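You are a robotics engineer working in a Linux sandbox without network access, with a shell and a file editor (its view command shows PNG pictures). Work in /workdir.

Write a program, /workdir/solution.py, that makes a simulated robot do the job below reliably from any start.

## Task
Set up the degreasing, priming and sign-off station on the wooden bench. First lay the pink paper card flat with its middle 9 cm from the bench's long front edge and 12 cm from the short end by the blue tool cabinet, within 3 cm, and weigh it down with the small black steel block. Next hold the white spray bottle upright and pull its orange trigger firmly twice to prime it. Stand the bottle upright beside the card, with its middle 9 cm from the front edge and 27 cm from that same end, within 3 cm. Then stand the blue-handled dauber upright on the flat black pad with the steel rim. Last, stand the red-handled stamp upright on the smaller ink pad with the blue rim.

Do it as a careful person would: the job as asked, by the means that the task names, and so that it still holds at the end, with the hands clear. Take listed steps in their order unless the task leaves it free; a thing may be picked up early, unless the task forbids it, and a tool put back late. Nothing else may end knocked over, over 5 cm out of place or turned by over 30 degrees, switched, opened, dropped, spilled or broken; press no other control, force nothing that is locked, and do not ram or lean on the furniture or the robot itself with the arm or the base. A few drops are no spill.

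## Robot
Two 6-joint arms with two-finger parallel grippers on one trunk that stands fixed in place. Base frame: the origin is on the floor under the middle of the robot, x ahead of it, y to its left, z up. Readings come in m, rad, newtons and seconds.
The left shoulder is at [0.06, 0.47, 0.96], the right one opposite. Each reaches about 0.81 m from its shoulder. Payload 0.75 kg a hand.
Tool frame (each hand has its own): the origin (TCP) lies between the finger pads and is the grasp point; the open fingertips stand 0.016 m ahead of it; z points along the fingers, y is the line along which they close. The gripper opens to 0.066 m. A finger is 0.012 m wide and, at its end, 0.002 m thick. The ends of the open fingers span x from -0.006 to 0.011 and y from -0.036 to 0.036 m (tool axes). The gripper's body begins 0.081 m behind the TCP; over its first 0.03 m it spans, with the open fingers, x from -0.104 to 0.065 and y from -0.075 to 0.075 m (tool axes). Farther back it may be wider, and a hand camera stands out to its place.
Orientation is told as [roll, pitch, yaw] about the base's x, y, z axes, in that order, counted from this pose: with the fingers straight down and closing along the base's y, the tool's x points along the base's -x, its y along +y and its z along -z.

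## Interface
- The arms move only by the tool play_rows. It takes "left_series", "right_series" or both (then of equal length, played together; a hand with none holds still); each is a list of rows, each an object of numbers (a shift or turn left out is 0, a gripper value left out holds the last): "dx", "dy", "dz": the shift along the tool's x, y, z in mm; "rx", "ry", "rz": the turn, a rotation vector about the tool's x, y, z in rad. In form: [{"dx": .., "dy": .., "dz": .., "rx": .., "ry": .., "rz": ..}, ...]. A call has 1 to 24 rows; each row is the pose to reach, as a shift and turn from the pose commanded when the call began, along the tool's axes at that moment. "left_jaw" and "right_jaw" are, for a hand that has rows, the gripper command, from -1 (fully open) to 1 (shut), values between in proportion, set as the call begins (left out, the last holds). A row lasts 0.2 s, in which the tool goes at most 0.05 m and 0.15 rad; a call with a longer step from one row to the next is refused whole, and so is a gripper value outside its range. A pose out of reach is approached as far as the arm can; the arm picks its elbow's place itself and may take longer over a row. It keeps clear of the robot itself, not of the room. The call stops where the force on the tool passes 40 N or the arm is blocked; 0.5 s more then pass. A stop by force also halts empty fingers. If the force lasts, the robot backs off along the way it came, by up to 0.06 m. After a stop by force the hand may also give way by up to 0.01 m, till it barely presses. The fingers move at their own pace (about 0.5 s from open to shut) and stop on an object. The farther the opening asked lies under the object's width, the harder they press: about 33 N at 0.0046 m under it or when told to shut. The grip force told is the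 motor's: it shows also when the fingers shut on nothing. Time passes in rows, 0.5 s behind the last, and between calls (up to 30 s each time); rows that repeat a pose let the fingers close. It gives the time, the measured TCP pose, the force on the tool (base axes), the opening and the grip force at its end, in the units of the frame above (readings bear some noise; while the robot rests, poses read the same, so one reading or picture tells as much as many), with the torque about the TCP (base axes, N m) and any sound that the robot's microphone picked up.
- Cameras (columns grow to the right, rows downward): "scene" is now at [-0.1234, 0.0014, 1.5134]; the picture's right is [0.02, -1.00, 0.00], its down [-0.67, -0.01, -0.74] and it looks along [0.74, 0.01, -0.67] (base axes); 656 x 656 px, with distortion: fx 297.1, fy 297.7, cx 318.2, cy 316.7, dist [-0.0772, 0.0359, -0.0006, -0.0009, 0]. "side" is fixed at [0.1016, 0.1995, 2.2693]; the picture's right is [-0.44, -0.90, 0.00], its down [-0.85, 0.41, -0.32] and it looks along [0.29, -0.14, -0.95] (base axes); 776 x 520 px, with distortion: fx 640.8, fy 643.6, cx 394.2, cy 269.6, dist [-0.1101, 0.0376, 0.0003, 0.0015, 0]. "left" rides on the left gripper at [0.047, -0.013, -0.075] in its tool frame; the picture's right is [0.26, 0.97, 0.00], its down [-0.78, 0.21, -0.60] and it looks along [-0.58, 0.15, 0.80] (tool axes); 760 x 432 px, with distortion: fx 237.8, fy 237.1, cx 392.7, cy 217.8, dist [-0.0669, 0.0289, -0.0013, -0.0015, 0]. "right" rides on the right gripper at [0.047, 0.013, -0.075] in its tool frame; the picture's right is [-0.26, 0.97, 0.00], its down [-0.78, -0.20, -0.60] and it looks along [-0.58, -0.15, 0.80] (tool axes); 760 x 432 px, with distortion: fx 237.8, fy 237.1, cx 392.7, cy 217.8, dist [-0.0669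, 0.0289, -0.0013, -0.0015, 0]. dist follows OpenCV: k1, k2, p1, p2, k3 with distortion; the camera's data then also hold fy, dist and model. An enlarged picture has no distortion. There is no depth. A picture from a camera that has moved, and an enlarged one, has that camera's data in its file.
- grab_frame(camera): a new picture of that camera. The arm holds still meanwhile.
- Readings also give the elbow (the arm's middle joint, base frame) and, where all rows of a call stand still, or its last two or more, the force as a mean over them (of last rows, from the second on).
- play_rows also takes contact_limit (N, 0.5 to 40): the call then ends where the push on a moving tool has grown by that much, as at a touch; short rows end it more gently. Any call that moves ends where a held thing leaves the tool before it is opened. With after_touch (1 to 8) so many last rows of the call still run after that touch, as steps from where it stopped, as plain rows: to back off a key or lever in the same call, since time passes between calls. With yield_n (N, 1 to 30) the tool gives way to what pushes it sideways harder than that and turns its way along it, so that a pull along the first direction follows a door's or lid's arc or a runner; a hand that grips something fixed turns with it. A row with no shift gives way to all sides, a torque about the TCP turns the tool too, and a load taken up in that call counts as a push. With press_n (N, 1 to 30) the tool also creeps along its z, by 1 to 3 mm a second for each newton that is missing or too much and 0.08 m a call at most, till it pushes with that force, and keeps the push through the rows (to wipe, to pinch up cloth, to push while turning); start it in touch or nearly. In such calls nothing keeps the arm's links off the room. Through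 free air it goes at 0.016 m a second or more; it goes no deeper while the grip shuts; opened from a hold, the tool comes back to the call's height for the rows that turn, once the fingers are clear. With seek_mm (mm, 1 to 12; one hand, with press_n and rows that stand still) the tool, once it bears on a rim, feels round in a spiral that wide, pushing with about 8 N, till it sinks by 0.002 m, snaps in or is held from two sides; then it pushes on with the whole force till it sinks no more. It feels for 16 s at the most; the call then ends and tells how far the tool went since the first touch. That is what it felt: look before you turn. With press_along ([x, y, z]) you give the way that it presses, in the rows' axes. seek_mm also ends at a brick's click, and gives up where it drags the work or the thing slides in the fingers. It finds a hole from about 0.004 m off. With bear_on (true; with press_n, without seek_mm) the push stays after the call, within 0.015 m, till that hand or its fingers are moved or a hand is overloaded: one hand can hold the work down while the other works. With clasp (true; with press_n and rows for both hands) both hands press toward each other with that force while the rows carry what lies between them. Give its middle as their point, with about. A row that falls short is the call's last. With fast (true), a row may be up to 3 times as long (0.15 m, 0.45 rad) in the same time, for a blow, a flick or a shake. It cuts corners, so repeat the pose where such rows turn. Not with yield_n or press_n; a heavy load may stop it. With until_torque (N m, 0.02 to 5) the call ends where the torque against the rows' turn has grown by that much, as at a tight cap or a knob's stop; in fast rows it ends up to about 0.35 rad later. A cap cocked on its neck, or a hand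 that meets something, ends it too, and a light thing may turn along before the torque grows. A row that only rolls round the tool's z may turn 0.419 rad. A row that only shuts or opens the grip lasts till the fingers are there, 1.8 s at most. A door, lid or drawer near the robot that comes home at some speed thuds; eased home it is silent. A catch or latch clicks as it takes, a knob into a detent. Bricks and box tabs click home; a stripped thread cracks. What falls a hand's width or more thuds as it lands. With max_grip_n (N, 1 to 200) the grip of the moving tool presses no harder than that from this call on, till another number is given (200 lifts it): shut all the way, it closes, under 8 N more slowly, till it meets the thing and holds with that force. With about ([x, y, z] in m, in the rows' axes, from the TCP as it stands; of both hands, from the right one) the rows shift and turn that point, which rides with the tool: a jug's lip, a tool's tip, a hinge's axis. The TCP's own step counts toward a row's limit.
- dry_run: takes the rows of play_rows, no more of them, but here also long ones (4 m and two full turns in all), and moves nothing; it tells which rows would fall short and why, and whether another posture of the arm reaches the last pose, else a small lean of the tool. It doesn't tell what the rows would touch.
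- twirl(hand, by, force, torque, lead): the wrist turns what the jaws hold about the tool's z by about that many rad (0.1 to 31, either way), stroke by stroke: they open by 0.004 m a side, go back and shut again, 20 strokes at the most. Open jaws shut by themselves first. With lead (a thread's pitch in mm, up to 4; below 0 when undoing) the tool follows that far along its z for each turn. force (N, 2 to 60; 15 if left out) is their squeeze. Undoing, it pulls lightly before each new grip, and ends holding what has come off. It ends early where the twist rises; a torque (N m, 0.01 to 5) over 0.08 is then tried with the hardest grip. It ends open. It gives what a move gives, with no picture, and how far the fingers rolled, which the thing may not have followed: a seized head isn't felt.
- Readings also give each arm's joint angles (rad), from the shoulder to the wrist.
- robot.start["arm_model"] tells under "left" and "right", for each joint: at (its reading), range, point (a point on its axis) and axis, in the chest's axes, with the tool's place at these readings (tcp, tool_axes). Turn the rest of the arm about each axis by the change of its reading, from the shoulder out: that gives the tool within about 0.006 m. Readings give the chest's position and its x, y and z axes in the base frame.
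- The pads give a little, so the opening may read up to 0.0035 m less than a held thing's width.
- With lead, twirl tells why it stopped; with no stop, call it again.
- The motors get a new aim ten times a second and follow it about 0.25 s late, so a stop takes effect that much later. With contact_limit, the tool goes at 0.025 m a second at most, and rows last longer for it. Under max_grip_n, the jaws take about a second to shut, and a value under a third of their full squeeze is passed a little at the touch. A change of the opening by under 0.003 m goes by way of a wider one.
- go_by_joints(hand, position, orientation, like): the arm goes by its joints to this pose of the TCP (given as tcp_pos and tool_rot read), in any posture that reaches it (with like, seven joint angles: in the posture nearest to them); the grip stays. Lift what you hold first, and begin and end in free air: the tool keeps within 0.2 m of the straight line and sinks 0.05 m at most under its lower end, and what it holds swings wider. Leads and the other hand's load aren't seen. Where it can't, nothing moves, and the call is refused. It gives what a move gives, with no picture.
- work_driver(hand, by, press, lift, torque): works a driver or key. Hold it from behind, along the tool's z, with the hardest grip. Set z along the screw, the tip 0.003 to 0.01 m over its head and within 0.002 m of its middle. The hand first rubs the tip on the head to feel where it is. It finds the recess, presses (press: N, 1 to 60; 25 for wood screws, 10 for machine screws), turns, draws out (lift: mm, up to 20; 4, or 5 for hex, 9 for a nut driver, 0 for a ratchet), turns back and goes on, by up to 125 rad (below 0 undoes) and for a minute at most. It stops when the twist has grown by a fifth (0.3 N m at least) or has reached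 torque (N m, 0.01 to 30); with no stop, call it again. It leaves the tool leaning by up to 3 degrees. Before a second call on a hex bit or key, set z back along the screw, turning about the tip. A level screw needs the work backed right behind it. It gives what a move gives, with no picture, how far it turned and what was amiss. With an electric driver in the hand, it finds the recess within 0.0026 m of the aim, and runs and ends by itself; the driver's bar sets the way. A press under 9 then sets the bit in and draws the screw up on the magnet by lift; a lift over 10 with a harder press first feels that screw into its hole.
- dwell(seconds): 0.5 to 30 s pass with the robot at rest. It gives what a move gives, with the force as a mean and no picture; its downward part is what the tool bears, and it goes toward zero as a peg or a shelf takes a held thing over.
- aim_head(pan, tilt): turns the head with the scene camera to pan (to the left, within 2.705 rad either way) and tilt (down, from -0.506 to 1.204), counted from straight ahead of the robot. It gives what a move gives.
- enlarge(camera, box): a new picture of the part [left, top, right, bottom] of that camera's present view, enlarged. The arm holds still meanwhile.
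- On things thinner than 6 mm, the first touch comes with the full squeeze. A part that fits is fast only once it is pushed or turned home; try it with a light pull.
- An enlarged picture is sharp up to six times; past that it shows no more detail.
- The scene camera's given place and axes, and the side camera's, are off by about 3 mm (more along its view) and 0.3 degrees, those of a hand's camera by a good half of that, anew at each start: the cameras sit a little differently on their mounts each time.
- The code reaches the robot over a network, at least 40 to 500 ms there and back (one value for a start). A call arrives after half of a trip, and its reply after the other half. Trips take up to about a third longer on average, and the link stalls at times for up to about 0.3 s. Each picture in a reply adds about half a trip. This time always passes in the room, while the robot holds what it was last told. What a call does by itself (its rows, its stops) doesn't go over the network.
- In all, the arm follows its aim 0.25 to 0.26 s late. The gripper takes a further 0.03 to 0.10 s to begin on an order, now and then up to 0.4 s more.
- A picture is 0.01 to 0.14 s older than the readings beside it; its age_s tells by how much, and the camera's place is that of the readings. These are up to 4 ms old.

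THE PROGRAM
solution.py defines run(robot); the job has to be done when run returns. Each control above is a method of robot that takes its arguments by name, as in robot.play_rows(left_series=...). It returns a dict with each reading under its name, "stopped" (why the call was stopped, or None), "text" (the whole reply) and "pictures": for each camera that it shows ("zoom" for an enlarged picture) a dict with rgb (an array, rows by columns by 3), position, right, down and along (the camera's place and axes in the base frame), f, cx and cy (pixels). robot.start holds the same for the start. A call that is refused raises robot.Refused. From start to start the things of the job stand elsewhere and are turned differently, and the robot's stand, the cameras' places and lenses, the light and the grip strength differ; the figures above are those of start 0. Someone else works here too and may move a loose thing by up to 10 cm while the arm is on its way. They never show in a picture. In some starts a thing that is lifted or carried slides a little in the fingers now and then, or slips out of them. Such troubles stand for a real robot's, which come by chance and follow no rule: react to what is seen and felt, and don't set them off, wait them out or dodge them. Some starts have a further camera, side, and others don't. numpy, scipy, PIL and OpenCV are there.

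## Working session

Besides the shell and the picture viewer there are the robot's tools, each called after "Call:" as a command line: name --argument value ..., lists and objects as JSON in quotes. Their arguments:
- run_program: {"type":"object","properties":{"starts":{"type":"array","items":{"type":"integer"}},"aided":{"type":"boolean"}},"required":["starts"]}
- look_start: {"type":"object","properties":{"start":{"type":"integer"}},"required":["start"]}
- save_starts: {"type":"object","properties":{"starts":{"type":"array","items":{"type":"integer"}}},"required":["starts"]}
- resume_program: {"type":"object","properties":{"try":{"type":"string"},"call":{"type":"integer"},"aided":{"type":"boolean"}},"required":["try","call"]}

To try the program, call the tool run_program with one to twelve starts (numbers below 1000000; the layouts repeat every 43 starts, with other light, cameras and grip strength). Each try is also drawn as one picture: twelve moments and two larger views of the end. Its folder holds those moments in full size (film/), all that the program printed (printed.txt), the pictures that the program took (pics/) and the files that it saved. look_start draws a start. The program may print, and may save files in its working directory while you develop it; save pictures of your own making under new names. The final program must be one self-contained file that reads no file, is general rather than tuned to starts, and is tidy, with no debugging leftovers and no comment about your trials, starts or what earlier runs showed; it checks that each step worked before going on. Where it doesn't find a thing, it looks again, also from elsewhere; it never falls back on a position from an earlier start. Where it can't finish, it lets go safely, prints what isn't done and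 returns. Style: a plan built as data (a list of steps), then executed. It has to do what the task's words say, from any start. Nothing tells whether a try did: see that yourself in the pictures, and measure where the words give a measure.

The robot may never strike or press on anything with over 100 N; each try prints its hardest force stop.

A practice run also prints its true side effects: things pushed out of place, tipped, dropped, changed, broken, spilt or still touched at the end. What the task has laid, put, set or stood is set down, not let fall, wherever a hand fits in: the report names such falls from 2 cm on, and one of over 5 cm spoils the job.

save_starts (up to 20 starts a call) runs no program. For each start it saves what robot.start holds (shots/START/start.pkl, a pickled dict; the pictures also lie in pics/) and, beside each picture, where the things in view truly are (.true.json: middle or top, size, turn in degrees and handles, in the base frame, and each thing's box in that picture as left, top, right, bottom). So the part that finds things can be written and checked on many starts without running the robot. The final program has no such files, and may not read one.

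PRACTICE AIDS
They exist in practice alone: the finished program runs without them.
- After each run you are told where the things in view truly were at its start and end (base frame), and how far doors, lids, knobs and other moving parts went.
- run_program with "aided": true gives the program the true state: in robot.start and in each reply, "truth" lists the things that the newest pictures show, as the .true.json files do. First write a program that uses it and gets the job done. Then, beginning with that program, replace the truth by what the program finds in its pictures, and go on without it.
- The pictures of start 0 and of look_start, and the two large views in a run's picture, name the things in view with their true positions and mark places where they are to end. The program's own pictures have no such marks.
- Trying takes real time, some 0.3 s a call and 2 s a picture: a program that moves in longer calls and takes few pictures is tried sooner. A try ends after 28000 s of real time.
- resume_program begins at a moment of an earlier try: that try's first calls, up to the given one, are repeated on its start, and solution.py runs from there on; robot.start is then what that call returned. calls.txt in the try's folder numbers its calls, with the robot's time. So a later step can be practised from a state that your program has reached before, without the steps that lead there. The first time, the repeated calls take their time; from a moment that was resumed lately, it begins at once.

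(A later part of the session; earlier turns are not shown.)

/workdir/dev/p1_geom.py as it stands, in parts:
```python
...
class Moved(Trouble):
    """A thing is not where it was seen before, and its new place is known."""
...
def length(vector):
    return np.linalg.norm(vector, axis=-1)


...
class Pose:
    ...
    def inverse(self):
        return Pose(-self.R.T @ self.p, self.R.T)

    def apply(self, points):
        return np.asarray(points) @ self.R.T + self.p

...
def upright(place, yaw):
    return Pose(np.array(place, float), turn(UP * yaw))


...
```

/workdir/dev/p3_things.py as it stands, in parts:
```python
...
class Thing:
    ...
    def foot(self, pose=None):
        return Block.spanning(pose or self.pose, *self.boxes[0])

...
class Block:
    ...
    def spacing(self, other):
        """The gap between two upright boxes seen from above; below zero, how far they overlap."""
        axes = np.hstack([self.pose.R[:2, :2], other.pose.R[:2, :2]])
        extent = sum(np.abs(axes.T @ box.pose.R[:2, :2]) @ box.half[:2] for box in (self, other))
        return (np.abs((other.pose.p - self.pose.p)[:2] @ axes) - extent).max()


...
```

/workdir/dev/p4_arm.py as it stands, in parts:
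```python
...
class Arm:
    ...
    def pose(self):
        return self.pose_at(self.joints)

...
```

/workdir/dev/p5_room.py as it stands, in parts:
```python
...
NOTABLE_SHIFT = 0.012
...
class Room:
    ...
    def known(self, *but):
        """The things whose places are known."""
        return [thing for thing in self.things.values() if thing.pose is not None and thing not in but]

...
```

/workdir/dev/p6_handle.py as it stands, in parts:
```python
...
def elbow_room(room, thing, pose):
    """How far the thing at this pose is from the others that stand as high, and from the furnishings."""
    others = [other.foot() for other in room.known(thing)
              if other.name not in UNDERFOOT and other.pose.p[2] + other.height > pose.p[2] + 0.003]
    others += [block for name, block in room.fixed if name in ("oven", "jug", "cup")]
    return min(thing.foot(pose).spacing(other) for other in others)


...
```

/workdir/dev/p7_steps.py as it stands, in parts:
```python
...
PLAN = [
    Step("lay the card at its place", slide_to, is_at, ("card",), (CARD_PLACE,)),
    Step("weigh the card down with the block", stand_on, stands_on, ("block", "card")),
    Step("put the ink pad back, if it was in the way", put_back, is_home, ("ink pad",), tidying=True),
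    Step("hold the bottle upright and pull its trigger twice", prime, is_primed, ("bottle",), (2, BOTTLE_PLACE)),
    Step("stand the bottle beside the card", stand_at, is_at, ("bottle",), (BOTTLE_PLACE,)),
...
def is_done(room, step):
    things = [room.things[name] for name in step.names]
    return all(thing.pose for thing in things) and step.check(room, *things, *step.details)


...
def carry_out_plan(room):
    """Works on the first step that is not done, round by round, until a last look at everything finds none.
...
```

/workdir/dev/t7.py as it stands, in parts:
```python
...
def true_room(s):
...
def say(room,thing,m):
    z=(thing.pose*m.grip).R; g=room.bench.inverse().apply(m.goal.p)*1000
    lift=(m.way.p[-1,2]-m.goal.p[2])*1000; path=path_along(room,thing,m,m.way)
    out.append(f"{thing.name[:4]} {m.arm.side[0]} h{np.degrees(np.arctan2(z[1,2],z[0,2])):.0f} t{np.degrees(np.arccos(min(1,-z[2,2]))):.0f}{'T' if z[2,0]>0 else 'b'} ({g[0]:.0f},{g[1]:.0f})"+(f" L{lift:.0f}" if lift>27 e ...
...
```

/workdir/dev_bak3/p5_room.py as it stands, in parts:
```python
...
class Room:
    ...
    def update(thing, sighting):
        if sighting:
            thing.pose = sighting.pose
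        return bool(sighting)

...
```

```bash
cd /workdir; sed -n 1,130p dev/p3_things.py; cat dev/t39.py dev/t38.py dev/t37.py dev/lib.py dev/tr.sh dev/tr2.sh
```

```text
# ---------------------------------------------------------------- things

PLAIN_COLOURS = ("drab", "white")


@dataclass(eq=False)
class Thing:
    """A loose thing, described in its own frame, whose origin is the middle of its foot.

    parts: (colour, convex hull), from the bottom up.  boxes: (x range, y range, z range) that bound it.
    mark: (colour, height, width) of the patch by which it is first spotted.
    first_seen: where it stood at first.  home: where it is to go back to, once the robot has taken it.
    """
    name: str
    parts: list
    boxes: list
    mark: tuple
    symmetry: float = np.pi
    pose: Pose = None
    first_seen: Pose = None
    home: Pose = None

    def __post_init__(self):
        self.points = np.vstack([hull for _, hull in self.parts])
        self.height = self.points[:, 2].max()
        self.radius = length(self.points[:, :2]).max()
        self.flat, self.tall = self.height < 0.02, self.height > 0.2
        step = 0.012 if self.flat else 0.025
        self.skin = np.vstack([corners(*(np.linspace(low, high, int((high - low) / step) + 2) for low, high in box))
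                               for box in self.boxes])

    def hulls(self, pose=None):
        return [(pose or self.pose).apply(hull) for _, hull in self.parts]

    def blocks(self, pose=None):
        return [Block.spanning(pose or self.pose, *box) for box in self.boxes]

    def foot(self, pose=None):
        return Block.spanning(pose or self.pose, *self.boxes[0])

    def least_turn(self, start, end):
        """The smallest turn after which the thing at the pose `start` looks as it does at `end`."""
        return (end.yaw - start.yaw + self.symmetry / 2) % self.symmetry - self.symmetry / 2


@dataclass
class Block:
    """A box that the arms must keep out of."""
    pose: Pose
    half: np.ndarray

    @staticmethod
    def spanning(frame, *ranges):
        return Block(frame * Pose(np.mean(ranges, axis=1)), np.ptp(ranges, axis=1) / 2)

    def distance(self, points):
        beyond = np.abs((points - self.pose.p) @ self.pose.R) - self.half
        return length(np.maximum(beyond, 0)) + np.minimum(beyond.max(-1), 0)

    def spacing(self, other):
        """The gap between two upright boxes seen from above; below zero, how far they overlap."""
        axes = np.hstack([self.pose.R[:2, :2], other.pose.R[:2, :2]])
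        extent = sum(np.abs(axes.T @ box.pose.R[:2, :2]) @ box.half[:2] for box in (self, other))
        return (np.abs((other.pose.p - self.pose.p)[:2] @ axes) - extent).max()


def centred(size_x, size_y, bottom, top):
    return (-size_x / 2, size_x / 2), (-size_y / 2, size_y / 2), (bottom, top)


def profile(outline, width):
    """A flat part of the bottle, from its outline in x and z."""
    return np.array([(x, y, z) for x, z in outline for y in (-width / 2, width / 2)])


def make_things():
    things = [
        Thing("card", [("pink", slab(0.127, 0.076, 0, 0.001))], [centred(0.127, 0.076, 0, 0.002)],
              ("pink", 0.001, 0.06)),
        Thing("bottle",
              [("white", rings((0, 0.047, 0.024), (0.01, 0.053, 0.029), (0.105, 0.053, 0.029), (0.13, 0.043, 0.026),
                               (0.186, 0.014))),
               ("white", rings((0.186, 0.0135), (0.213, 0.0135))),
               ("orange", profile([(0.030, 0.248), (0.040, 0.248), (0.047, 0.225), (0.040, 0.225)], 0.012)),
               ("orange", profile([(0.040, 0.225), (0.047, 0.225), (0.044, 0.201), (0.038, 0.201)], 0.012)),
               ("orange", rings((0.211, 0.0165), (0.229, 0.0165))),
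               ("orange", rings((0.229, 0.011), (0.24, 0.011))),
               ("orange", profile([(0.044, 0.251), (0.058, 0.251), (0.058, 0.267), (0.044, 0.267)], 0.016)),
               ("white", profile([(-0.042, 0.23), (-0.035, 0.262), (-0.027, 0.269), (0.044, 0.27), (0.044, 0.248)],
                                 0.026))],
              [centred(0.106, 0.058, 0, 0.13), centred(0.076, 0.048, 0.13, 0.16), centred(0.05, 0.036, 0.16, 0.185),
               centred(0.03, 0.03, 0.185, 0.23), ((0.034, 0.047), (-0.007, 0.007), (0.2, 0.25)),
               ((-0.042, 0.058), (-0.014, 0.014), (0.232, 0.27))],
              ("orange", 0.22, 0.024), symmetry=2 * np.pi),
        Thing("stamp",
              [("drab", slab(0.062, 0.03, 0, 0.022, 0.003)), ("red", rings((0.022, 0.0075), (0.058, 0.0075))),
               ("red", rings((0.055, 0.008), (0.061, 0.013), (0.071, 0.013), (0.077, 0.007)))],
              [centred(0.062, 0.03, 0, 0.023), centred(0.015, 0.015, 0.023, 0.056),
               centred(0.024, 0.024, 0.056, 0.078)],
              ("red", 0.066, 0.02)),
        Thing("dauber",
              [("drab", np.vstack([slab(0.038, 0.028, 0, 0.011), slab(0.042, 0.032, 0.011, 0.02, 0.001)])),
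               ("blue", rings((0.02, 0.0108), (0.078, 0.0108), (0.083, 0.007)))],
              [centred(0.042, 0.032, 0, 0.022), centred(0.021, 0.021, 0.022, 0.085)], ("blue", 0.07, 0.018)),
        Thing("ink pad",
              [("blue", slab(0.09, 0.06, 0.001, 0.01, 0.003)), ("drab", slab(0.08, 0.05, 0.012, 0.013))],
              [centred(0.09, 0.06, 0, 0.014)], ("blue", 0.01, 0.09)),
        Thing("primer pad",
              [(None, slab(0.1, 0.08, 0.001, 0.014, 0.003)), ("drab", slab(0.092, 0.072, 0.014, 0.019))],
              [centred(0.1, 0.08, 0, 0.019)], ("dark", 0.018, 0.07)),
        Thing("block",
              [("drab", np.vstack([slab(0.04, 0.03, 0.003, 0.022, 0.003), slab(0.034, 0.024, 0, 0.025)]))],
              [centred(0.04, 0.03, 0, 0.025)], ("dark", 0.014, 0.028)),
    ]
    return {thing.name: thing for thing in things}


class Silhouette:
    """Compares the picture around one place with how a thing would look there."""
    PIXELS = 26000

    def __init__(self, view, thing, pose, bench, others=(), slack=0.02):
        self.thing, self.eye = thing, view.pose.p
        offsets = pose.apply(thing.points) - self.eye
        along = unit(unit(offsets).mean(0))
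        right = unit(np.cross(pose.R[:, 2] + [1e-3, 0, 0], along))
        self.axes = np.column_stack([right, np.cross(along, right), along])
        local = offsets @ self.axes
exec(open('/workdir/dev/lib.py').read()); tiles=[]
for f in ('runs/034_start156/look157.pkl','runs/034_start164/look166.pkl','runs/037_start188/look128.pkl','runs/030_start147/look046.pkl'):
    room=fake_room(0); d=load_look(f); room.bench=d['bench']
    for t in room.things.values(): t.pose=d['things'].get(t.name)
    v=d['view'].covered(room.things[d['held']].hulls(),margin=8); t=room.things['ink pad']; o=room.known(t); b=t.pose
    e=Silhouette(v,t,b,room.bench,o,slack=0.025).sighting(b); s=fit_thing(v,t,b,room.bench,o)
    print(f,room.recheck(v,t,False),'exp',round(e.fit,2),round(e.in_view,2),'found',round(s.fit,2),round(s.in_view,2),((s.pose.p-b.p)*1000).round()[:2],'search',(lambda p:p and ((p.p-b.p)*1000).round()[:2])(room.search(v,t,0.5)))
# regression: side glances while something is held, old against new
exec(open('/workdir/dev/lib.py').read())
new_fit=fit_thing; ns=dict(globals()); src=open('/workdir/dev_bak8/p3_things.py').read(); exec(src[src.index('def fit_thing'):src.index('def spot')],ns); old_fit=ns['fit_thing']
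runs=sorted(glob.glob('runs/029_*')+glob.glob('runs/030_*')+glob.glob('runs/034_*')+glob.glob('runs/037_*'))[int(sys.argv[1])::2]
cnt=Counter()
for run in runs:
    room=fake_room(int(run.split('start')[1]))
    for f in sorted(glob.glob(run+'/look*.pkl')):
        d=load_look(f)
        if not d['held'] or d['held']=='bottle': continue
        room.bench=d['bench']
        for t in room.things.values(): t.pose=d['things'].get(t.name)
        held=room.things[d['held']]; v=d['view']; v2=v.covered(held.hulls(),margin=8)
        for t in room.known(held):
            if not t.flat or length(t.pose.p-v.pose.p)>0.32: continue
            b=t.pose; res=[]
            for fit_thing,vv in ((old_fit,v),(new_fit,v2)):
                r=room.recheck(vv,t,refine=False); res.append((r,round(1000*length(t.pose.p-b.p)))); t.pose=b
            cnt[res[0][0],res[1][0]]+=1
            if any(r==GONE or m for r,m in res): print(f,t.name,res,'true err',round(1000*length(b.p[:2]-d['truth'][t.name]['centre'][:2])),flush=True)
print(cnt)
exec(open('/workdir/dev/lib.py').read())
P='runs/038_start198/pics/'
room=fake_room(198); room.bench=find_bench(load_pic(P+'004_zoom')); room.grain=GrainMap(room.bench)
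for n in ('006','007','008','005'):
    v=load_pic(P+n+'_zoom'); v.balance_on(room.bench); room.grain.add(v)
v=load_pic(P+'006_zoom'); v.balance_on(room.bench); pad=room.things['ink pad']; pad.pose=room.search(v,pad); first=pad.pose
print('pad',pad.pose.p.round(3),round(np.degrees(pad.pose.yaw)))
arm=room.arms['right']; stamp=room.things['stamp']; corr=None; tiles=[]
for n in (180,182,184,185,188,190):
    v=load_pic(P+f'{n}_right'); read=v.pose*arm.mount.inverse()
    tool=read if corr is None else read*corr
    v.pose=tool*arm.mount
    v=v.covered([tool.apply(h) for h in finger_hulls(0.026)]); v.balance_on(room.bench)
    for _ in range(2):
        m=room.grain.match(v.placed(tool*arm.mount),tool)
        if m: tool=m[0]
    corr=read.inverse()*tool; v=v.placed(tool*arm.mount)
    stamp.pose=upright(tool.apply([0.003,0,0.002])-UP*0.066,0.0)
    stamp.pose=max((upright(stamp.pose.p,a) for a in np.arange(0,np.pi,0.1)),key=Silhouette(v,stamp,stamp.pose,room.bench).score)
    v=v.covered(stamp.hulls(),margin=8); pad.pose=first; s=Silhouette(v,pad,first,room.bench,[stamp],slack=0.025); e=s.sighting(first); f=fit_thing(v,pad,first,room.bench,[stamp])
    print(n,bool(m),'exp',round(e.fit,2),round(e.in_view,2),'found',round(f.fit,2),round(f.in_view,2),((f.pose.p-first.p)*1000).round()[:2],round(np.degrees(f.pose.yaw-first.yaw)),'scores',round(s.score(first)),round(s.score(f.pose)))
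    tiles.append(np.vstack([overlay(v,pad,first,room.bench,200),overlay(v,pad,f.pose,room.bench,200)]))
cv2.imwrite('m.png',np.hstack(tiles))
import glob,pickle,json,sys,time
for _f in sorted(glob.glob('/workdir/dev/p[0-9]_*.py')): exec(compile(open(_f).read(),_f,'exec'))
np.set_printoptions(suppress=True,linewidth=200,legacy="1.25")
def read_pose(r,h): return Pose(np.array(r[h+'_tcp_pos']),Rotation.from_euler('xyz',r[h+'_tool_rot']).as_matrix()@FINGERS_DOWN)

def load_pic(path):
    j=json.load(open(path+'.json')); j['rgb']=cv2.imread(path+'.png')[...,::-1].copy(); return View(j)
class _R: pass
def fake_room(s):
    r=_R(); r.start=pickle.load(open(f'/workdir/shots/{s%43}/start.pkl','rb')); return Room(r)
def overlay(v,th,pose,bench,size=220,others=()):
    s=Silhouette(v,th,pose,bench,others,slack=0.015)
    im=np.clip(s.colours[...,::-1]*300,0,255).astype(np.uint8).copy(); L=s.labels(pose)
    e=(L!=np.roll(L,1,0))|(L!=np.roll(L,1,1)); im[e]=(0,255,0); im[~s.seen]//=2; im=im[::-1,::-1]
    k=size/max(im.shape); im=cv2.resize(im,None,fx=k,fy=k); o=np.zeros((size,size,3),np.uint8); o[:im.shape[0],:im.shape[1]]=im[:size,:size]
    return o
def load_look(f):
    d=pickle.load(open(f,'rb')); v=View.__new__(View); v.__dict__.update(d['view']); v.pose=Pose(*v.pose); d['view']=v
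    d['tool']=Pose(*d['tool']); d['bench']=Pose(*d['bench']); d['grip']=d['grip'] and Pose(*d['grip']); d['things']={n:Pose(*p) for n,p in d['things'].items()}
    return d
#!/bin/bash
# usage: tr.sh run from to
cut -c1-190 /workdir/runs/$1*/trace.txt | grep -v "^  *File\|^    \|^ *[~^]" | sed 's/  */ /g; s/\[ /[/g; s/ \]/]/g' | awk -F'[][]' -v a=${2:-8} -v b=${3:-9999} '!($2 ~ /^[0-9]+$/) || ($2>=a && $2<=b)'
#!/bin/bash
# compact trace: tr2.sh run from to
bash /workdir/dev/tr.sh "$@" | sed -E 's/ F \[[^]]*\] gap/ g/; s/ t [0-9.]+//; s/ err \[.*//; s/\. / /g; s/\.\]/]/g; s/ dq \[.*lead/ L/' | awk '/ play /{p=$0; next} /\] at /{sub(/^\[[0-9]+\] at/,"",$0); print p $0; p=""; next} {if(p!="")print p; p=""; print}' | cut -c1-170
```

```bash
cd /workdir; cat dev/p4_arm.py; cat dev/dbg.py
```

```text
# ---------------------------------------------------------------- arms

OPEN = 0.066
FINGERTIP = np.array([0.003, 0.0, 0.016])
RIGHT_CAMERA = np.array([0.047, 0.0127, -0.0755])
# Cross-sections of a finger: z, x from, x to, thickness.
FINGER_SECTIONS = ((0.016, -0.002, 0.008, 0.002), (-0.037, -0.017, 0.028, 0.027), (-0.06, -0.021, 0.032, 0.032),
                   (-0.075, -0.024, 0.034, 0.032))
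# Spheres that bound the hand: x, y, z, radius. A finger's y counts from its pad.
FINGER_SPHERES = np.array(
    [(0.003, 0.002, 0.013, 0.003), (0.003, 0.0045, 0.004, 0.005)]
    + [(x, r, z, r) for z, r, xs in ((-0.008, 0.006, (-0.002, 0.009)), (-0.022, 0.008, (-0.005, 0.014)),
                                     (-0.038, 0.011, (-0.007, 0.018)), (-0.058, 0.012, (-0.011, 0.004, 0.02)))
       for x in xs])
HAND_SPHERES = np.array(
    [(x, y, -0.09, 0.022) for x in (-0.012, 0.018) for y in (-0.06, -0.03, 0.0, 0.03, 0.06)]
    + [(0.049, y, -0.083, 0.018) for y in (-0.013, 0.013)]
    + [(-0.088, 0, -0.125, 0.036), (-0.045, 0, -0.12, 0.022)]
    + [(0, 0, -0.125, 0.032), (0, 0, -0.16, 0.035), (0, 0, -0.2, 0.042)])


def finger_spheres(gap):
    one = FINGER_SPHERES + [0, gap / 2, 0, 0]
    return np.vstack([one, one * [1, -1, 1, 1]])


def finger_hulls(gap):
    return [np.vstack([corners((low, high), (side * gap / 2, side * (gap / 2 + thickness)), (z,))
                       for z, low, high, thickness in FINGER_SECTIONS]) for side in (1, -1)]


def tool_turn(heading, tilt, camera_on_top):
    """The fingers lean `tilt` from straight down toward `heading` and close along a level line."""
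    return turn(UP * heading) @ turn([0, -tilt, 0]) @ FINGERS_DOWN @ turn(UP * np.pi * camera_on_top)


def between(start, end, step=0.004):
    """A stack of poses along the straight line from start to end, both included."""
    twist = start.twist_to(end)
    twists = np.linspace(0, twist, int(max(length(twist[:3]), 0.2 * length(twist[3:])) / step) + 2)
    return Pose(start.p + twists[:, :3], turn(twists[:, 3:]) @ start.R)


class Link:
    """The robot's controls, its arms, its latest readings, and the number of clicks that it has heard."""

    def __init__(self, robot):
        self.robot, self.readings, self.clicks = robot, robot.start, 0
        self.arms = {side: Arm(self, side) for side in ("left", "right")}

    def call(self, control, **arguments):
        try:
            reply = getattr(self.robot, control)(**arguments)
        except self.robot.Refused as refusal:
            raise Trouble(f"{control} was refused: {refusal}") from refusal
        if "left_tcp_pos" in reply:
            self.readings = reply
        self.clicks += str(reply.get("heard")).count("click")
        return reply

    def picture(self, camera, box=None):
        if box is None:
            return View(self.call("grab_frame", camera=camera)["pictures"][camera])
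        return View(self.call("enlarge", camera=camera, box=box)["pictures"]["zoom"])


class Arm:
    """One arm. Its joints and poses are the true ones: the readings, put right by what its camera has shown."""
    LOW = np.array([-0.9, -0.75, 0.5, -2.6, 0.22, -2.96])
    HIGH = np.array([1.7, 1.15, 2.4, 2.6, 1.85, 2.96])
    FRICTION_LAG = np.array([3, 12, 8, 5, 4, 4.5]) * 0.001
    GIVE = np.array([0.0, 5.5, 6, 20, 12, 0.0]) * 0.001
    REST = np.array([-0.3, -0.6, 1.85, 0.0, 1.6, 0.0])

    def __init__(self, link, side):
        self.link, self.side = link, side
        self.mirror = np.diag([1.0, -1.0 if side == "left" else 1.0, 1.0])
        start = link.readings
        model = start["arm_model"][side]
        _, shoulder, _, elbow, _, wrist, _ = np.array(model["point"])
        self.shoulder = shoulder + start["chest position"]
        self.upper, self.fore = length(elbow - shoulder), length(wrist - elbow)
        self.hand = length(model["tcp"] - wrist)
        self.crook = np.arccos(unit(elbow - shoulder) @ unit(wrist - elbow)) - model["at"][3]
        self.mount = Pose(self.mirror @ RIGHT_CAMERA, self.read_pose().R.T @ View(start["pictures"][side]).pose.R)
        self.error = np.zeros(9)
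        self.error_spread = np.diag(np.repeat([0.012, 0.04, 0.006], 3) ** 2)
        self.command, self.slack = self.joints, np.zeros(6)
        self.last_fix, self.camera_ys = np.full(6, np.inf), []
        self.wood = WOOD_TINT * 230
        self.held, self.grip, self.held_gap, self.slid = None, None, 0.0, 0.0

    # Kinematics. The left arm is the mirror image of the right one.

    def chain(self, joints):
        """Elbow, wrist and tool places from the shoulder, and the tool's axes, for one or many sets of joints."""
        q = np.atleast_2d(joints)
        forearm = Rotation.from_euler("ZY", np.c_[q[:, 0], q[:, 1] + q[:, 2]])
        elbow = Rotation.from_euler("ZY", np.c_[q[:, 0], q[:, 1] - self.crook]).apply(UP * self.upper)
        wrist = elbow + forearm.apply(UP * self.fore)
        axes = (forearm * Rotation.from_euler("ZYZ", q[:, 3:])).as_matrix()
        tcp = wrist + axes[:, :, 2] * self.hand
        return elbow @ self.mirror, wrist @ self.mirror, tcp @ self.mirror, self.mirror @ axes @ self.mirror

    def bare_pose(self, joints):
        _, _, tcp, axes = self.chain(joints)
        return Pose(self.shoulder + tcp[0], axes[0])

    def bare_joints(self, poses):
        """One set of joints for each pose of a stack."""
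        axes = self.mirror @ poses.R.reshape(-1, 3, 3) @ self.mirror
        wrist = (poses.p - self.shoulder) @ self.mirror - self.hand * axes[:, :, 2]
        reach = length(wrist)
        bend = np.arccos(np.clip((reach ** 2 - self.upper ** 2 - self.fore ** 2) / (2 * self.upper * self.fore), -1, 1))
        heading = np.arctan2(wrist[:, 1], wrist[:, 0])
        lean = (np.arccos(wrist[:, 2] / reach)
                - np.arctan2(self.fore * np.sin(bend), self.upper + self.fore * np.cos(bend)))
        w = Rotation.from_euler("ZY", np.c_[heading, lean + bend]).inv().as_matrix() @ axes
        return np.c_[heading, lean + self.crook, bend - self.crook, np.arctan2(w[:, 1, 2], w[:, 0, 2]),
                     np.arccos(np.clip(w[:, 2, 2], -1, 1)), np.arctan2(w[:, 2, 1], -w[:, 2, 0])]

    def pose_at(self, joints):
        return self.bare_pose(joints).shifted(self.error[6:])

    def joints_for(self, poses):
        return self.bare_joints(poses.shifted(-self.error[6:]))

    def rates(self, joints):
        """The tool's twist for a turn of each joint."""
        here = self.bare_pose(joints)
        return np.array([here.twist_to(self.bare_pose(joints + step)) for step in np.eye(6) * 1e-4]).T / 1e-4

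    def leeway(self, joints):
        """How far the joints are from the ends of their ranges."""
        read = joints - self.error[:6]
        return np.minimum(read - self.LOW, self.HIGH - read).min(-1)

    def trace(self, poses, leeway=-0.05):
        """The joints for a chain of poses, or None if the arm cannot follow it."""
        path = self.joints_for(poses)
        smooth = len(path) < 2 or np.abs(np.diff(path, axis=0)).max() < 0.5
        return path if smooth and self.leeway(path).min() > leeway else None

    def outward(self, poses, lean):
        """The poses, moved outward where needed so that the upper arm, now at `lean`, never rises under a load."""
        joints = self.joints_for(poses)
        wrists = self.chain(joints)[1]
        slant = np.maximum.accumulate(np.maximum(joints[:, 1], lean)) - self.crook
        drop = self.upper * np.cos(slant) - wrists[:, 2]
        reach = self.upper * np.sin(slant) + np.sqrt(np.maximum(self.fore ** 2 - drop ** 2, 0))
        return poses.shifted(wrists * [1, 1, 0] * (reach / length(wrists[:, :2]) - 1)[:, None])

    def spheres(self, joints, extra=np.empty((0, 4))):
        """Middles and radii of spheres about the links, the hand and `extra` ones in the tool's frame."""
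        elbow, wrist, tcp, axes = self.chain(joints)
        on_tool = np.vstack([HAND_SPHERES, extra])
        upper = elbow[:, None] * np.linspace(0.4, 0.8, 3)[:, None]
        fore = elbow[:, None] + (wrist - elbow)[:, None] * np.linspace(0, 0.85, 6)[:, None]
        middles = np.concatenate([upper, fore, tcp[:, None] + on_tool[:, :3] @ axes.transpose(0, 2, 1)], axis=1)
        return middles + self.shoulder + self.error[6:], np.r_[np.full(9, 0.048), on_tool[:, 3]]

    # Readings.

    def read_pose(self):
        readings = self.link.readings
        axes = Rotation.from_euler("xyz", readings[f"{self.side}_tool_rot"]).as_matrix() @ FINGERS_DOWN
        return Pose(np.array(readings[f"{self.side}_tcp_pos"]), axes)

    @property
    def joints(self):
        return self.bare_joints(self.read_pose())[0] + self.error[:6]

    @property
    def pose(self):
        return self.pose_at(self.joints)

    @property
    def gap(self):
        return max(self.link.readings[f"{self.side}_finger_gap"], 0.0)

    @property
    def at_rest(self):
        return np.abs(self.joints - self.REST).max() < 0.2

    @property
    def strayed(self):
        """How far the joints have turned since a picture last showed where the hand is."""
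        return np.abs(self.joints - self.last_fix).max()

    @property
    def sag(self):
        """By how much the joints' aims lead them, apart from friction: this is what bears a load."""
        return self.command - self.slack - (self.joints - self.error[:6])

    def friction_lag(self, joints):
        """By how much each joint trails its aim when it turns back, and when it turns forward."""
        back = -self.FRICTION_LAG
        back[1] = self.FRICTION_LAG[1] - np.clip(0.08 * length(self.chain(joints)[2][0, :2]), 0.024, 0.046)
        return back, self.FRICTION_LAG

    def bearing(self, weight):
        """The sag with which the arm bears this weight where it is now."""
        return weight * self.GIVE * self.rates(self.joints)[2]

    def track_load(self):
        """Keeps the held thing's pose up to date, and makes sure that it is still there."""
        thing = self.held
        if thing:
            thing.pose = self.pose * self.grip.inverse()
            if self.gap < 0.4 * self.held_gap:
                self.held = None
                raise Trouble(f"the {thing.name} slipped out of the hand")

    def picture(self):
        """A picture from the hand, placed where the hand is thought to be."""
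        view = self.link.picture(self.side)
        view.pose, view.wood = self.pose * self.mount, self.wood
        return view.covered([self.pose.apply(hull) for hull in finger_hulls(self.gap)])

    def align_camera(self, view):
        """Puts the camera's sideways place on the hand right, if the picture shows both fingertips' inner edges."""
        outward, edges = np.arange(-0.008, 0.006, 0.0002), []
        for side in 1, -1:
            lines = corners((0.001,), side * (self.gap / 2 + outward), (0.014, 0.012, 0.01)).reshape(-1, 3, 3)
            red = view.balanced(self.pose.apply(lines))[0][..., 0].mean(1)
            fall = red[:-8] - red[8:]
            if fall.max() < 0.15 or red[:fall.argmax() + 1].min() < 0.35:
                return
            edges.append(outward[fall.argmax() + 4])
        if -0.005 < sum(edges) < 0.001:
            self.camera_ys.append(self.mount.p[1] - (edges[0] - edges[1]) / 2)
            self.mount.p[1] = np.median(self.camera_ys)

    def look(self, grain, clutter):
        """A picture from the hand, whose place is put right by the bench's grain if the picture shows enough of it.

        `clutter` are the hulls of things that may hide the bench.
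        """
        view, joints, expected = self.picture(), self.joints, self.pose
        bare = view.covered(clutter)
        bare.balance_on(grain.bench)
        view.wood = self.wood = bare.wood
        self.align_camera(view)
        view.pose = bare.pose = expected * self.mount
        matched = grain.match(bare, expected)
        if matched is None:
            return view
        (found, covariance), travel = matched, np.minimum(np.abs(joints - self.last_fix), 1.0)
        spread = self.error_spread + np.diag(np.r_[(0.002 + 0.006 * travel) * [1, 1, 1, 2, 2, 2], [0.001] * 3] ** 2)
        rates = np.c_[self.rates(joints), np.eye(6, 3)]
        gain = spread @ rates.T @ np.linalg.inv(rates @ spread @ rates.T + covariance)
        self.error = self.error + gain @ expected.twist_to(found)
        self.error_spread, self.last_fix = spread - gain @ rates @ spread, self.joints
        self.track_load()
        return view.placed(self.pose * self.mount)

    # Moves.

    def play(self, path, speed=0.2, sag=None):
        """Follows a path of joints from where the arm is. Gives the reason if it was stopped, else None.

        The aims lead the joints by their friction and by the present sag, which changes to `sag` if that is given.
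        """
        path = np.vstack([self.joints, path]) - self.error[:6]
        _, _, tcp, axes = self.chain(path)
        turned = Rotation.from_matrix(axes[1:] @ axes[:-1].transpose(0, 2, 1)).magnitude()
        rows_needed = np.max([length(np.diff(tcp, axis=0)) / (0.2 * speed), turned / min(0.12, speed),
                              np.abs(np.diff(path, axis=0)).max(1) / 0.2], axis=0)
        progress = np.r_[0, np.cumsum(rows_needed + 1e-6)]
        count = max(int(progress[-1]) + 1, 2 if sag is None else 6)
        marks = np.linspace(0, progress[-1], count + 1)[1:]
        steps = np.array([np.interp(marks, progress, joint) for joint in path.T]).T
        for chunk in np.array_split(steps, (count + 21) // 22):
            previous, slack, aims = self.joints - self.error[:6], self.slack, [self.command]
            for step, lead in zip(chunk, np.linspace(self.sag, self.sag if sag is None else sag, len(chunk) + 1)[1:]):
                slack, previous = np.clip(slack + 6 * (step - previous), *self.friction_lag(step)), step
                stride = self.bare_pose(aims[-1]).twist_to(self.bare_pose(step + lead + slack))
                parts = int(max(length(stride[:3]) / 0.046, length(stride[3:]) / 0.14)) + 1
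                aims += list(np.linspace(aims[-1], step + lead + slack, parts + 1)[1:])
            for first in range(1, len(aims), 24):
                reason = self.send(aims[first:first + 24], slack)
                if reason:
                    return reason
        return None

    def send(self, aims, slack):
        """Plays one row for each set of joint aims. Gives the reason if the call was stopped, else None.

        A stop sets the aims of both arms to where they are.
        """
        origin = self.bare_pose(self.command).inverse()
        rows = [dict(zip(("dx", "dy", "dz", "rx", "ry", "rz"), np.r_[row.p * 1000, turn_vector(row.R)].tolist()))
                for row in (origin * self.bare_pose(aim) for aim in aims)]
        reply = self.link.call("play_rows", **{f"{self.side}_series": rows})
        reason = reply["stopped"] or next((key for key in reply if "out of reach" in key), None)
        self.command, self.slack = aims[-1], slack
        for arm in self.link.arms.values():
            if reply["stopped"] or (reason and arm is self):
                arm.command, arm.slack = arm.joints - arm.error[:6], np.zeros(6)
        self.track_load()
        return reason

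    def follow(self, path, speed=0.2, sag=None):
        reason = self.play(path, speed, sag)
        if reason:
            raise Trouble(f"the {self.side} arm was stopped: {reason}")

    def line_to(self, pose):
        path = self.trace(between(self.pose, pose), leeway=-0.08)
        if path is None:
            raise Trouble(f"the {self.side} arm cannot go straight there")
        return path[1:]

    def move(self, pose, speed=0.06, sag=None):
        self.follow(self.line_to(pose), speed, sag)

    def settle(self, pose, within, blocked_at=0.03):
        """Goes straight to the pose and corrects until it is that near, along x, y and z. Backs off if blocked."""
        start, sag = self.pose, self.sag
        for attempt in range(4):
            self.move(pose)
            miss = self.pose.p - pose.p
            if length(miss / within) < 1:
                return
            if length(miss) > blocked_at + 0.003 * attempt:
                self.move(start, sag=sag)
                raise Trouble(f"something is in the way of the {self.side} hand")

    def set_gap(self, gap):
        self.link.call("play_rows", **{f"{self.side}_series": [{}], f"{self.side}_jaw": 1 - 2 * gap / OPEN})


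import pickle, traceback, time as _time, functools
np.set_printoptions(suppress=True, linewidth=200, precision=3, legacy="1.25")
_NM={'index card':'card','setting block':'block','spray bottle':'bottle','primer dauber':'dauber','rubber stamp':'stamp','ink pad':'ink pad','primer pad':'primer pad'}
_G={'n':0,'truth':{},'room':None,'pic':0}
_F=open('trace.txt','w')
def note(*a): print(f"[{_G['n']}]",*a,file=_F,flush=True)
def mm(v): return (np.array(v)*1000).round(1)
_call=Link.call
def _dcall(self,control,**k):
    _G['n']+=1
    r=_call(self,control,**k); _G['last']=r
    for t in r.get('truth') or []:
        if t['name'] in _NM: _G['truth'][_NM[t['name']]]=t
    if control in('play_rows','dwell'):
        h='left' if 'left_series' in k else 'right'
        extra={a:b for a,b in r.items() if not a.startswith(('left','right','chest','head')) and a not in('text','time','pictures','truth','stopped','stops so far')}
        o={a:(np.round(b,2) if not isinstance(b,bool) else b) for a,b in k.items() if 'series' not in a}
        note(control[:4],h[0],len(k.get(h+'_series',[])),o or '','t',r['time'],'F',r[h+'_force'],'gap',r[h+'_finger_gap'],r[h+'_grasp_force'],r['stopped'] or '',extra or '')
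    return r
Link.call=_dcall
_play=Arm.play
def _dplay(self,path,*a,**k):
    r=_play(self,path,*a,**k); e=self.pose_at(np.array(path)[-1]).twist_to(self.pose)
    note('   at',mm(self.pose.p-[0,0,.9]),'miss',mm(e[:3]),np.degrees(e[3:]).round(1),'dq',mm(self.joints-np.array(path)[-1]).round(0),'lead',mm(self.command-self.joints+self.error[:6]).round(0))
    return r
Arm.play=_dplay
_look=Arm.look
def _dlook(self,*a):
    p=self.pose; t=_time.process_time(); v=_look(self,*a); e=p.twist_to(self.pose); _G['pic']+=1
    note('look',self.side,'UNMATCHED' if self.strayed>1e-4 else '', 'fix',mm(e[:3]),np.degrees(e[3:]).round(1),'err',mm(self.error).round(0),'cam',mm(self.mount.p[1]),round(_time.process_time()-t,1))
    if v is not None and _G['room']:
        rm=_G['room']
        pickle.dump(dict(view=v.__dict__|{'pose':(v.pose.p,v.pose.R)},side=self.side,tool=(self.pose.p,self.pose.R),gap=self.gap,held=self.held and self.held.name,grip=self.grip and (self.grip.p,self.grip.R),bench=(rm.bench.p,rm.bench.R),things={n:(t.pose.p,t.pose.R) for n,t in rm.things.items() if t.pose},truth=dict(_G['truth'])),open(f"look{_G['n']:03d}.pkl",'wb'))
    return v
Arm.look=_dlook
_recheck=Room.recheck
def _drecheck(self,view,thing,refine=True):
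    b=thing.pose; r=_recheck(self,view,thing,refine); t=_G['truth'].get(thing.name); head=view.pose.p[2]>1.45
    e=mm(thing.pose.p-t['centre'])[:2] if t else None
    if (refine and not head) or r==GONE or length(thing.pose.p-b.p)>0.006 or (t and length(e)>16 and r==SEEN):
        s=_G.get('s'); note('  head' if head else '  hand',thing.name,r,s and (round(s.fit,2),round(s.in_view,2)),'moved',mm(thing.pose.p-b.p)[:2],round(np.degrees(b.twist_to(thing.pose)[5])),'true',e)
    return r
Room.recheck=_drecheck
_fit=fit_thing
def fit_thing(*a,**k):
    _G['s']=_fit(*a,**k); return _G['s']
_search=Room.search
def _dsearch(self,view,thing,*a):
    p=_search(self,view,thing,*a); t=_G['truth'].get(thing.name)
    if _G['n']>8 or p is None or (t and length(p.p[:2]-t['centre'][:2])>0.015): note('  search',thing.name,'head' if view.pose.p[2]>1.45 else 'hand',p and mm(p.p),'true',t and (mm(t['centre']),t.get('tilt')))
    return p
Room.search=_dsearch
_slide=Room.measure_slide
def _dslide(self,view,arm):
    _slide(self,view,arm); t=_G['truth'].get(arm.held.name)
    note('  slid',mm(arm.slid),'z',mm(arm.held.pose.p[2]-.9),'true',t and (mm(t['foot_top_z'][0]-.9),t['tilt'],mm(arm.held.pose.p-t['centre'])[:2]))
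Room.measure_slide=_dslide
_init=Room.__init__
def _dinit(self,robot):
    _init(self,robot); _G['room']=self
    for t in robot.start.get('truth') or []:
        if t['name'] in _NM: _G['truth'][_NM[t['name']]]=t
Room.__init__=_dinit
_choose=choose_move
def choose_move(room,thing,*a,**k):
    t=_time.process_time(); _G['quiet']=True
    try: m=_choose(room,thing,*a,**k)
    except Trouble: note('choose',thing.name,'NONE',[n for n,x in room.things.items() if x.pose is None],round(_time.process_time()-t,1)); raise
    finally: _G['quiet']=False
    z=(thing.pose*m.grip).R
    note('choose',thing.name,m.arm.side,'head',round(np.degrees(np.arctan2(z[1,2],z[0,2]))),'tilt',round(np.degrees(np.arccos(min(1,-z[2,2])))),'top',z[2,0]>0,'turn',round(np.degrees(thing.pose.twist_to(m.goal)[5])),'goal',mm(room.bench.inverse().apply(m.goal.p)),'lift',mm(m.way.p[-1,2]-m.goal.p[2]),round(_time.process_time()-t,1))
    return m
_tinit=Trouble.__init__
def _dt(self,*a):
    _tinit(self,*a)
    if not _G.get('quiet'): note('TROUBLE',*a)
Trouble.__init__=_dt

def _wrap(step):
    do=step.do
    def f(room,*a):
        note('STEP',step.words); do(room,*a)
        note('DONE',is_done(room,step),{n:(t.pose and mm(room.bench.inverse().apply(t.pose.p))[:2].round().tolist()) for n,t in room.things.items() if n in step.names})
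    step.do=f
for _s in PLAN: _wrap(_s)
_sight=sight_trigger
def sight_trigger(room,view,bottle):
    b=bottle.pose; _sight(room,view,bottle); note('  trigger moved',mm(bottle.pose.p-b.p),'z',mm(bottle.pose.p[2]-.9),[(t.get('tilt'),t.get('now'),t.get('foot_top_z')) for t in _G['last'].get('truth') or [] if 'bottle' in t['name']])
_run=run
def run(robot):
    try: _run(robot)
    except Exception: note(traceback.format_exc()); raise
```

```bash
cd /workdir; grep -ln "PLAN\|carry_out_plan\|next_step" dev/t*.py dev/x*.py; ls -lt dev/t*.py | head -20; for f in $(grep -ln "PLAN\|carry_out_plan\|next_step" dev/t*.py); do echo "== $f"; cat $f; done
```

```text
dev/t18.py
dev/t32.py
dev/t7.py
dev/x7.py
-rw-r--r-- 1 agent agent  760 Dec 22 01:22 dev/t39.py
-rw-r--r-- 1 agent agent 1319 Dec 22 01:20 dev/t38.py
-rw-r--r-- 1 agent agent 1712 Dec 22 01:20 dev/t37.py
-rw-r--r-- 1 agent agent 1152 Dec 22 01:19 dev/t36.py
-rw-r--r-- 1 agent agent  492 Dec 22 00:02 dev/t35.py
-rw-r--r-- 1 agent agent 1760 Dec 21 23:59 dev/t34.py
-rw-r--r-- 1 agent agent  927 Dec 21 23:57 dev/t33.py
-rw-r--r-- 1 agent agent 2110 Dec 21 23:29 dev/t32.py
-rw-r--r-- 1 agent agent 1253 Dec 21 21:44 dev/t31.py
-rw-r--r-- 1 agent agent 1092 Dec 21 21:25 dev/t30.py
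-rw-r--r-- 1 agent agent 2662 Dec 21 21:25 dev/t7.py
-rw-r--r-- 1 agent agent  706 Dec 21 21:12 dev/t29.py
-rw-r--r-- 1 agent agent  552 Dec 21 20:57 dev/t28.py
-rw-r--r-- 1 agent agent 1139 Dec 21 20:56 dev/t27.py
-rw-r--r-- 1 agent agent  821 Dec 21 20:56 dev/t26.py
-rw-r--r-- 1 agent agent 1524 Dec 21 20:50 dev/t25.py
-rw-r--r-- 1 agent agent  620 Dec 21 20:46 dev/t24.py
-rw-r--r-- 1 agent agent 1655 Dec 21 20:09 dev/t23.py
-rw-r--r-- 1 agent agent 1354 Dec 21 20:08 dev/t22.py
-rw-r--r-- 1 agent agent  736 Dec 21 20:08 dev/t21.py
== dev/t18.py
__name__='x'
exec(open('/workdir/dev/t7.py').read())
def drag(room,thing,m): out.append('DRAG'); shift(room,thing,m)
rng=np.random.default_rng(0)
for s in (6,5,4,21,38,41):
  res=[]
  for trial in range(8):
    room=true_room(s); T=room.things; B=room.bench; out=[]; pad=T['ink pad']
    if trial==0:
        for step in PLAN[:2]: step.do(room,*[T[n] for n in step.names],*step.details); room.finished.append(T[step.names[0]])
        saved={n:(t.pose,t.home) for n,t in T.items()}; print(s,' | '.join(out)); out=[]
    for n,t in T.items(): t.pose,t.home=saved[n]
    room.finished=[T['card'],T['block']]
    p=pad.pose.shifted(0.095*turn(UP*trial*np.pi/4)[:,0])
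    if elbow_room(room,pad,p)<0.003 or pad.foot(p).spacing(T['card'].foot())<0: continue
    pad.pose=p; t0=time.time()
    try:
        for _ in range(4):
            if is_home(room,pad): break
            put_back(room,pad)
    except Trouble as e: out.append('TROUBLE')
    print('   ',(B.inverse().apply(p.p)*1000).round()[:2],is_home(room,pad),' | '.join(out),round(time.time()-t0))
== dev/t32.py
# offline planning under jitter and co-worker moves
src=open('/workdir/dev/t7.py').read().split("if __name__")[0]; exec(src)
def jit(p,s=0.002,a=0.04): return upright(p.p+np.r_[rng.normal(size=2)*s,0],p.yaw+rng.normal()*a)
def shift(room,thing,m):
    say(room,thing,m); thing.home=thing.home or thing.first_seen; thing.pose=jit(m.goal)
def nudge(room,thing):
    for _ in range(50):
        d=rng.uniform(0.04,0.1); a=rng.uniform(0,2*np.pi); g=upright([*(thing.pose.p[:2]+d*np.array([np.cos(a),np.sin(a)])),0.9],thing.pose.yaw+rng.normal()*0.2)
        pts=room.bench.inverse().apply(g.apply(thing.points))
        if pts[:,:2].min()>0.005 and pts[:,0].max()<0.325 and elbow_room(room,thing,g)>0.005 and all(thing.foot(g).spacing(o.foot())>0.005 for o in room.known(thing)):
            thing.pose=g; out.append(f'<{thing.name} to {(room.bench.inverse().apply(g.p)[:2]*1000).round()}>'); return
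def trial(s,seed,coworker):
    global rng,out
    rng=np.random.default_rng(1000*seed+s); room=true_room(s); out=[]; t0=time.time(); bad=False
    for t in room.things.values(): t.pose=t.first_seen=jit(t.pose)
    when=rng.choice([0,1,3,5,6]) if coworker else -1
    for n,step in enumerate(PLAN):
        things=[room.things[k] for k in step.names]
        if n==when: nudge(room,things[rng.integers(len(things))] if n>=5 else things[0])
        fails=0
        for _ in range(7):
            if is_done(room,step) or fails>1: break
            try: step.do(room,*things,*step.details)
            except Planned: room.pulls=2*(step.do is prime or room.pulls>0)
            except Trouble as e: out.append('TROUBLE '+str(e)); fails+=1; room.setbacks[str(e)]+=1
        if not is_done(room,step): out.append('NOT DONE '+step.names[0]); bad=True
        room.finished.append(things[0])
    print('BAD' if bad else 'ok ',s,seed,f'{time.time()-t0:.0f}s',' | '.join(out),flush=True)
    return room
def pick_up(room,thing,m): pass
def clear_hands(room): pass
if __name__=='__main__':
    seed,co=int(sys.argv[1]),int(sys.argv[2])
    for s in map(int,sys.argv[3:]) if len(sys.argv)>3 else range(43): trial(s,seed,co)
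== dev/t7.py
# offline planning test on true layouts
exec(open('/workdir/dev/lib.py').read())
NM={'index card':'card','setting block':'block','spray bottle':'bottle','primer dauber':'dauber','rubber stamp':'stamp','ink pad':'ink pad','primer pad':'primer pad'}
def true_room(s):
    room=fake_room(s); tr={}
    for f in glob.glob(f'/workdir/shots/{s}/pics/*.true.json'):
        j=json.load(open(f))
        for t in (j if isinstance(j,list) else j['things']): tr[t['name']]=t
    top=tr['fitting bench top']; c=top.get('top') or top.get('centre')
    room.bench=upright([c[0]-0.35,c[1]-1.2,0.9],0)
    room.fixed+=[(n,Block.spanning(room.bench,*r)) for n,r in FURNISHINGS.items()]
    for k,n in NM.items():
        t=tr[k]; yaw=np.radians(t['yaw']); p=np.r_[t['centre'][:2],0.9]
        if n=='bottle': yaw-=np.pi; p[1]+=0.0025
        room.things[n].pose=room.things[n].first_seen=upright(p,yaw)
    for arm in room.arms.values():
        P=arm.bare_pose(arm.REST)
        room.link.readings={**room.link.readings,arm.side+'_tcp_pos':P.p,arm.side+'_tool_rot':Rotation.from_matrix(P.R@FINGERS_DOWN).as_euler('xyz')}
    return room
def say(room,thing,m):
    z=(thing.pose*m.grip).R; g=room.bench.inverse().apply(m.goal.p)*1000
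    lift=(m.way.p[-1,2]-m.goal.p[2])*1000; path=path_along(room,thing,m,m.way)
    out.append(f"{thing.name[:4]} {m.arm.side[0]} h{np.degrees(np.arctan2(z[1,2],z[0,2])):.0f} t{np.degrees(np.arccos(min(1,-z[2,2]))):.0f}{'T' if z[2,0]>0 else 'b'} ({g[0]:.0f},{g[1]:.0f})"+(f" L{lift:.0f}" if lift>27 else '')+(f" n{len(m.way.p)}" if len(m.way.p)>45 else ''))
class Planned(Exception): pass
def shift(room,thing,m):
    say(room,thing,m); thing.home=thing.home or thing.pose; thing.pose=m.goal
def carry(room,thing,m,**k):
    shift(room,thing,m); raise Planned
def drag(room,thing,m): shift(room,thing,m)
if __name__=='__main__':
  for s in map(int,sys.argv[1:]) if len(sys.argv)>1 else range(43):
    room=true_room(s); out=[]; t0=time.time()
    for step in PLAN:
        things=[room.things[n] for n in step.names]
        try:
            for _ in range(3):
                if is_done(room,step): break
                try: step.do(room,*things,*step.details)
                except Planned: room.pulls=2*(step.do is prime or room.pulls>0)
            else: out.append('NOT DONE '+step.names[0])
        except Trouble as e: out.append('TROUBLE '+str(e))
        if step.do is put_back and things[0].foot().spacing(room.things['card'].foot())<0.003: out.append(f"overlap {things[0].foot().spacing(room.things['card'].foot())*1000:.0f}")
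        room.finished.append(things[0])
    print(s,f'{time.time()-t0:.0f}s',' | '.join(out),flush=True)
```

```bash
cd /workdir; cat > dev/t40.py <<'EOF'
# offline planning: the thing that the hand goes for is moved at the k-th reach
import io,contextlib
src=open('/workdir/dev/t7.py').read().split("if __name__")[0]; exec(src)
def jit(p,s=0.002,a=0.04): return upright(p.p+np.r_[rng.normal(size=2)*s,0],p.yaw+rng.normal()*a)
S={}
def nudge(room,thing):
    if S.get('to') is not None:
        thing.pose=S['to']; return True
    for _ in range(50):
        d=rng.uniform(0.04,0.1); a=rng.uniform(0,2*np.pi); g=upright([*(thing.pose.p[:2]+d*np.array([np.cos(a),np.sin(a)])),0.9],thing.pose.yaw+rng.normal()*0.1)
        pts=room.bench.inverse().apply(g.apply(thing.points))
        if pts[:,:2].min()>0.005 and pts[:,0].max()<0.325 and elbow_room(room,thing,g)>0.005 and all(thing.foot(g).spacing(o.foot())>0.005 for o in room.known(thing)):
            thing.pose=g; out.append(f'<{thing.name} to {(room.bench.inverse().apply(g.p)[:2]*1000).round()}>'); return True
def reach(room,thing):
    S['n']+=1
    if S['n']==S['when'] and nudge(room,thing): raise Moved('moved')
def _home(thing):
    unmoved = length(thing.pose.p - thing.first_seen.p) < NOTABLE_SHIFT
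    thing.home = thing.home or (thing.pose if unmoved else thing.first_seen)
def shift(room,thing,m):
    reach(room,thing); say(room,thing,m); (globals().get('note_home') or _home)(thing); thing.pose=jit(m.goal)
def drag(room,thing,m):
    reach(room,thing); out.append('DRAG'); say(room,thing,m)
    if 'note_home' in globals(): note_home(thing)
    thing.pose=jit(m.goal)
def carry(room,thing,m,**k):
    shift(room,thing,m); room.pulls=2; raise Moved('primed')
def pick_up(room,thing,m): pass
def clear_hands(room): pass
def trial(s,seed,when,to=None,show=True):
    global rng,out
    rng=np.random.default_rng(1000*seed+s); room=true_room(s); out=[]; t0=time.time(); room.take_stock=lambda:None
    for t in room.things.values(): t.pose=t.first_seen=jit(t.pose)
    S.update(n=0,when=when or rng.integers(1,8),to=to); buf=io.StringIO()
    try:
        with contextlib.redirect_stdout(buf): carry_out_plan(room)
    except Trouble as e: pass
    bad=[st.names[0] for st in PLAN if not is_done(room,st)]
    T=room.things; ov=T['ink pad'].foot().spacing(T['card'].foot())
    if show: print('BAD' if bad else 'ok ',s,seed,S['when'],f'{time.time()-t0:.0f}s',' | '.join(out),bad or '',dict(room.setbacks) or '',f'overlap {-ov*1000:.0f}' if ov<-0.003 else '',flush=True)
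    return room
if __name__=='__main__':
    seeds=range(*map(int,sys.argv[1].split(':'))); when=int(sys.argv[2])
    for seed in seeds:
        for s in map(int,sys.argv[3:]) if len(sys.argv)>3 else range(43): trial(s,seed,when)
EOF
cat > dev/t41.py <<'EOF'
__name__='x'
exec(open('/workdir/dev/t40.py').read())
trial(4,0,1,upright([0.6,-0.207,0.9],np.radians(-76)))
EOF
time python3 dev/t41.py; grep -l "not where it was" runs/*/printed.txt | while read f; do echo "$f: $(grep -h 'not where' $f | sed 's/Planning anew: the //; s/ is not where it was.//' | tr '\n' ',')"; done
```

```text
BAD 4 0 1 11s  ['card', 'block', 'bottle', 'bottle', 'dauber', 'stamp'] {'no spot was found to set the ink pad aside': 4} 
runs/021_start5/printed.txt: ink pad,
runs/021_start8/printed.txt: card,
runs/022_start6/printed.txt: ink pad,
runs/024_start79/printed.txt: block,
runs/025_start122/printed.txt: card,
runs/025_start130/printed.txt: stamp,stamp,
runs/025_start135/printed.txt: ink pad,ink pad,
runs/025_start81/printed.txt: dauber,
runs/026_start124/printed.txt: ink pad,block,block,
runs/026_start127/printed.txt: dauber,dauber,dauber,dauber,dauber,dauber,dauber,dauber,dauber,
runs/026_start137/printed.txt: card,
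runs/029_start124/printed.txt: ink pad,
runs/030_start137/printed.txt: card,
runs/030_start147/printed.txt: card,ink pad,ink pad,
runs/034_start164/printed.txt: card,card,bottle,bottle,
runs/035_start171/printed.txt: block,
runs/035_start174/printed.txt: card,card,
runs/035_start176/printed.txt: ink pad,block,
runs/037_start180/printed.txt: card,
runs/038_start198/printed.txt: ink pad,stamp,
runs/038_start200/printed.txt: dauber,dauber,
runs/039_start204/printed.txt: card,card,
runs/039_start205/printed.txt: ink pad,
runs/039_start212/printed.txt: block,
runs/040_start214/printed.txt: card,
runs/040_start219/printed.txt: ink pad,
runs/040_start221/printed.txt: ink pad,
real	0m12.108s
user	0m11.915s
sys	0m0.284s
```

```bash
cd /workdir; export OMP_NUM_THREADS=1 OPENBLAS_NUM_THREADS=1; (timeout 560 python3 dev/t40.py 0:1 1 > /tmp/mc_a.txt 2>&1 &) ; timeout 560 python3 dev/t40.py 1:2 0 > /tmp/mc_b.txt 2>&1; sleep 5; cut -c1-3 /tmp/mc_a.txt /tmp/mc_b.txt | sort | uniq -c; grep -h BAD /tmp/mc_a.txt /tmp/mc_b.txt | cut -c1-420
```

```text
      1 BAD
     85 ok 
BAD 9 1 7 130s stam r h-52 t52T (200,180) | DRAG | card r h-18 t30b (84,126) | bloc r h0 t0b (85,124) | bott l h-77 t90T (73,339) | bott r h83 t90T (90,270) | daub l h62 t30T (71,588) | <stamp to [199. 275.]> ['stamp'] {'no spot was found to set the stamp aside': 4} 
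```

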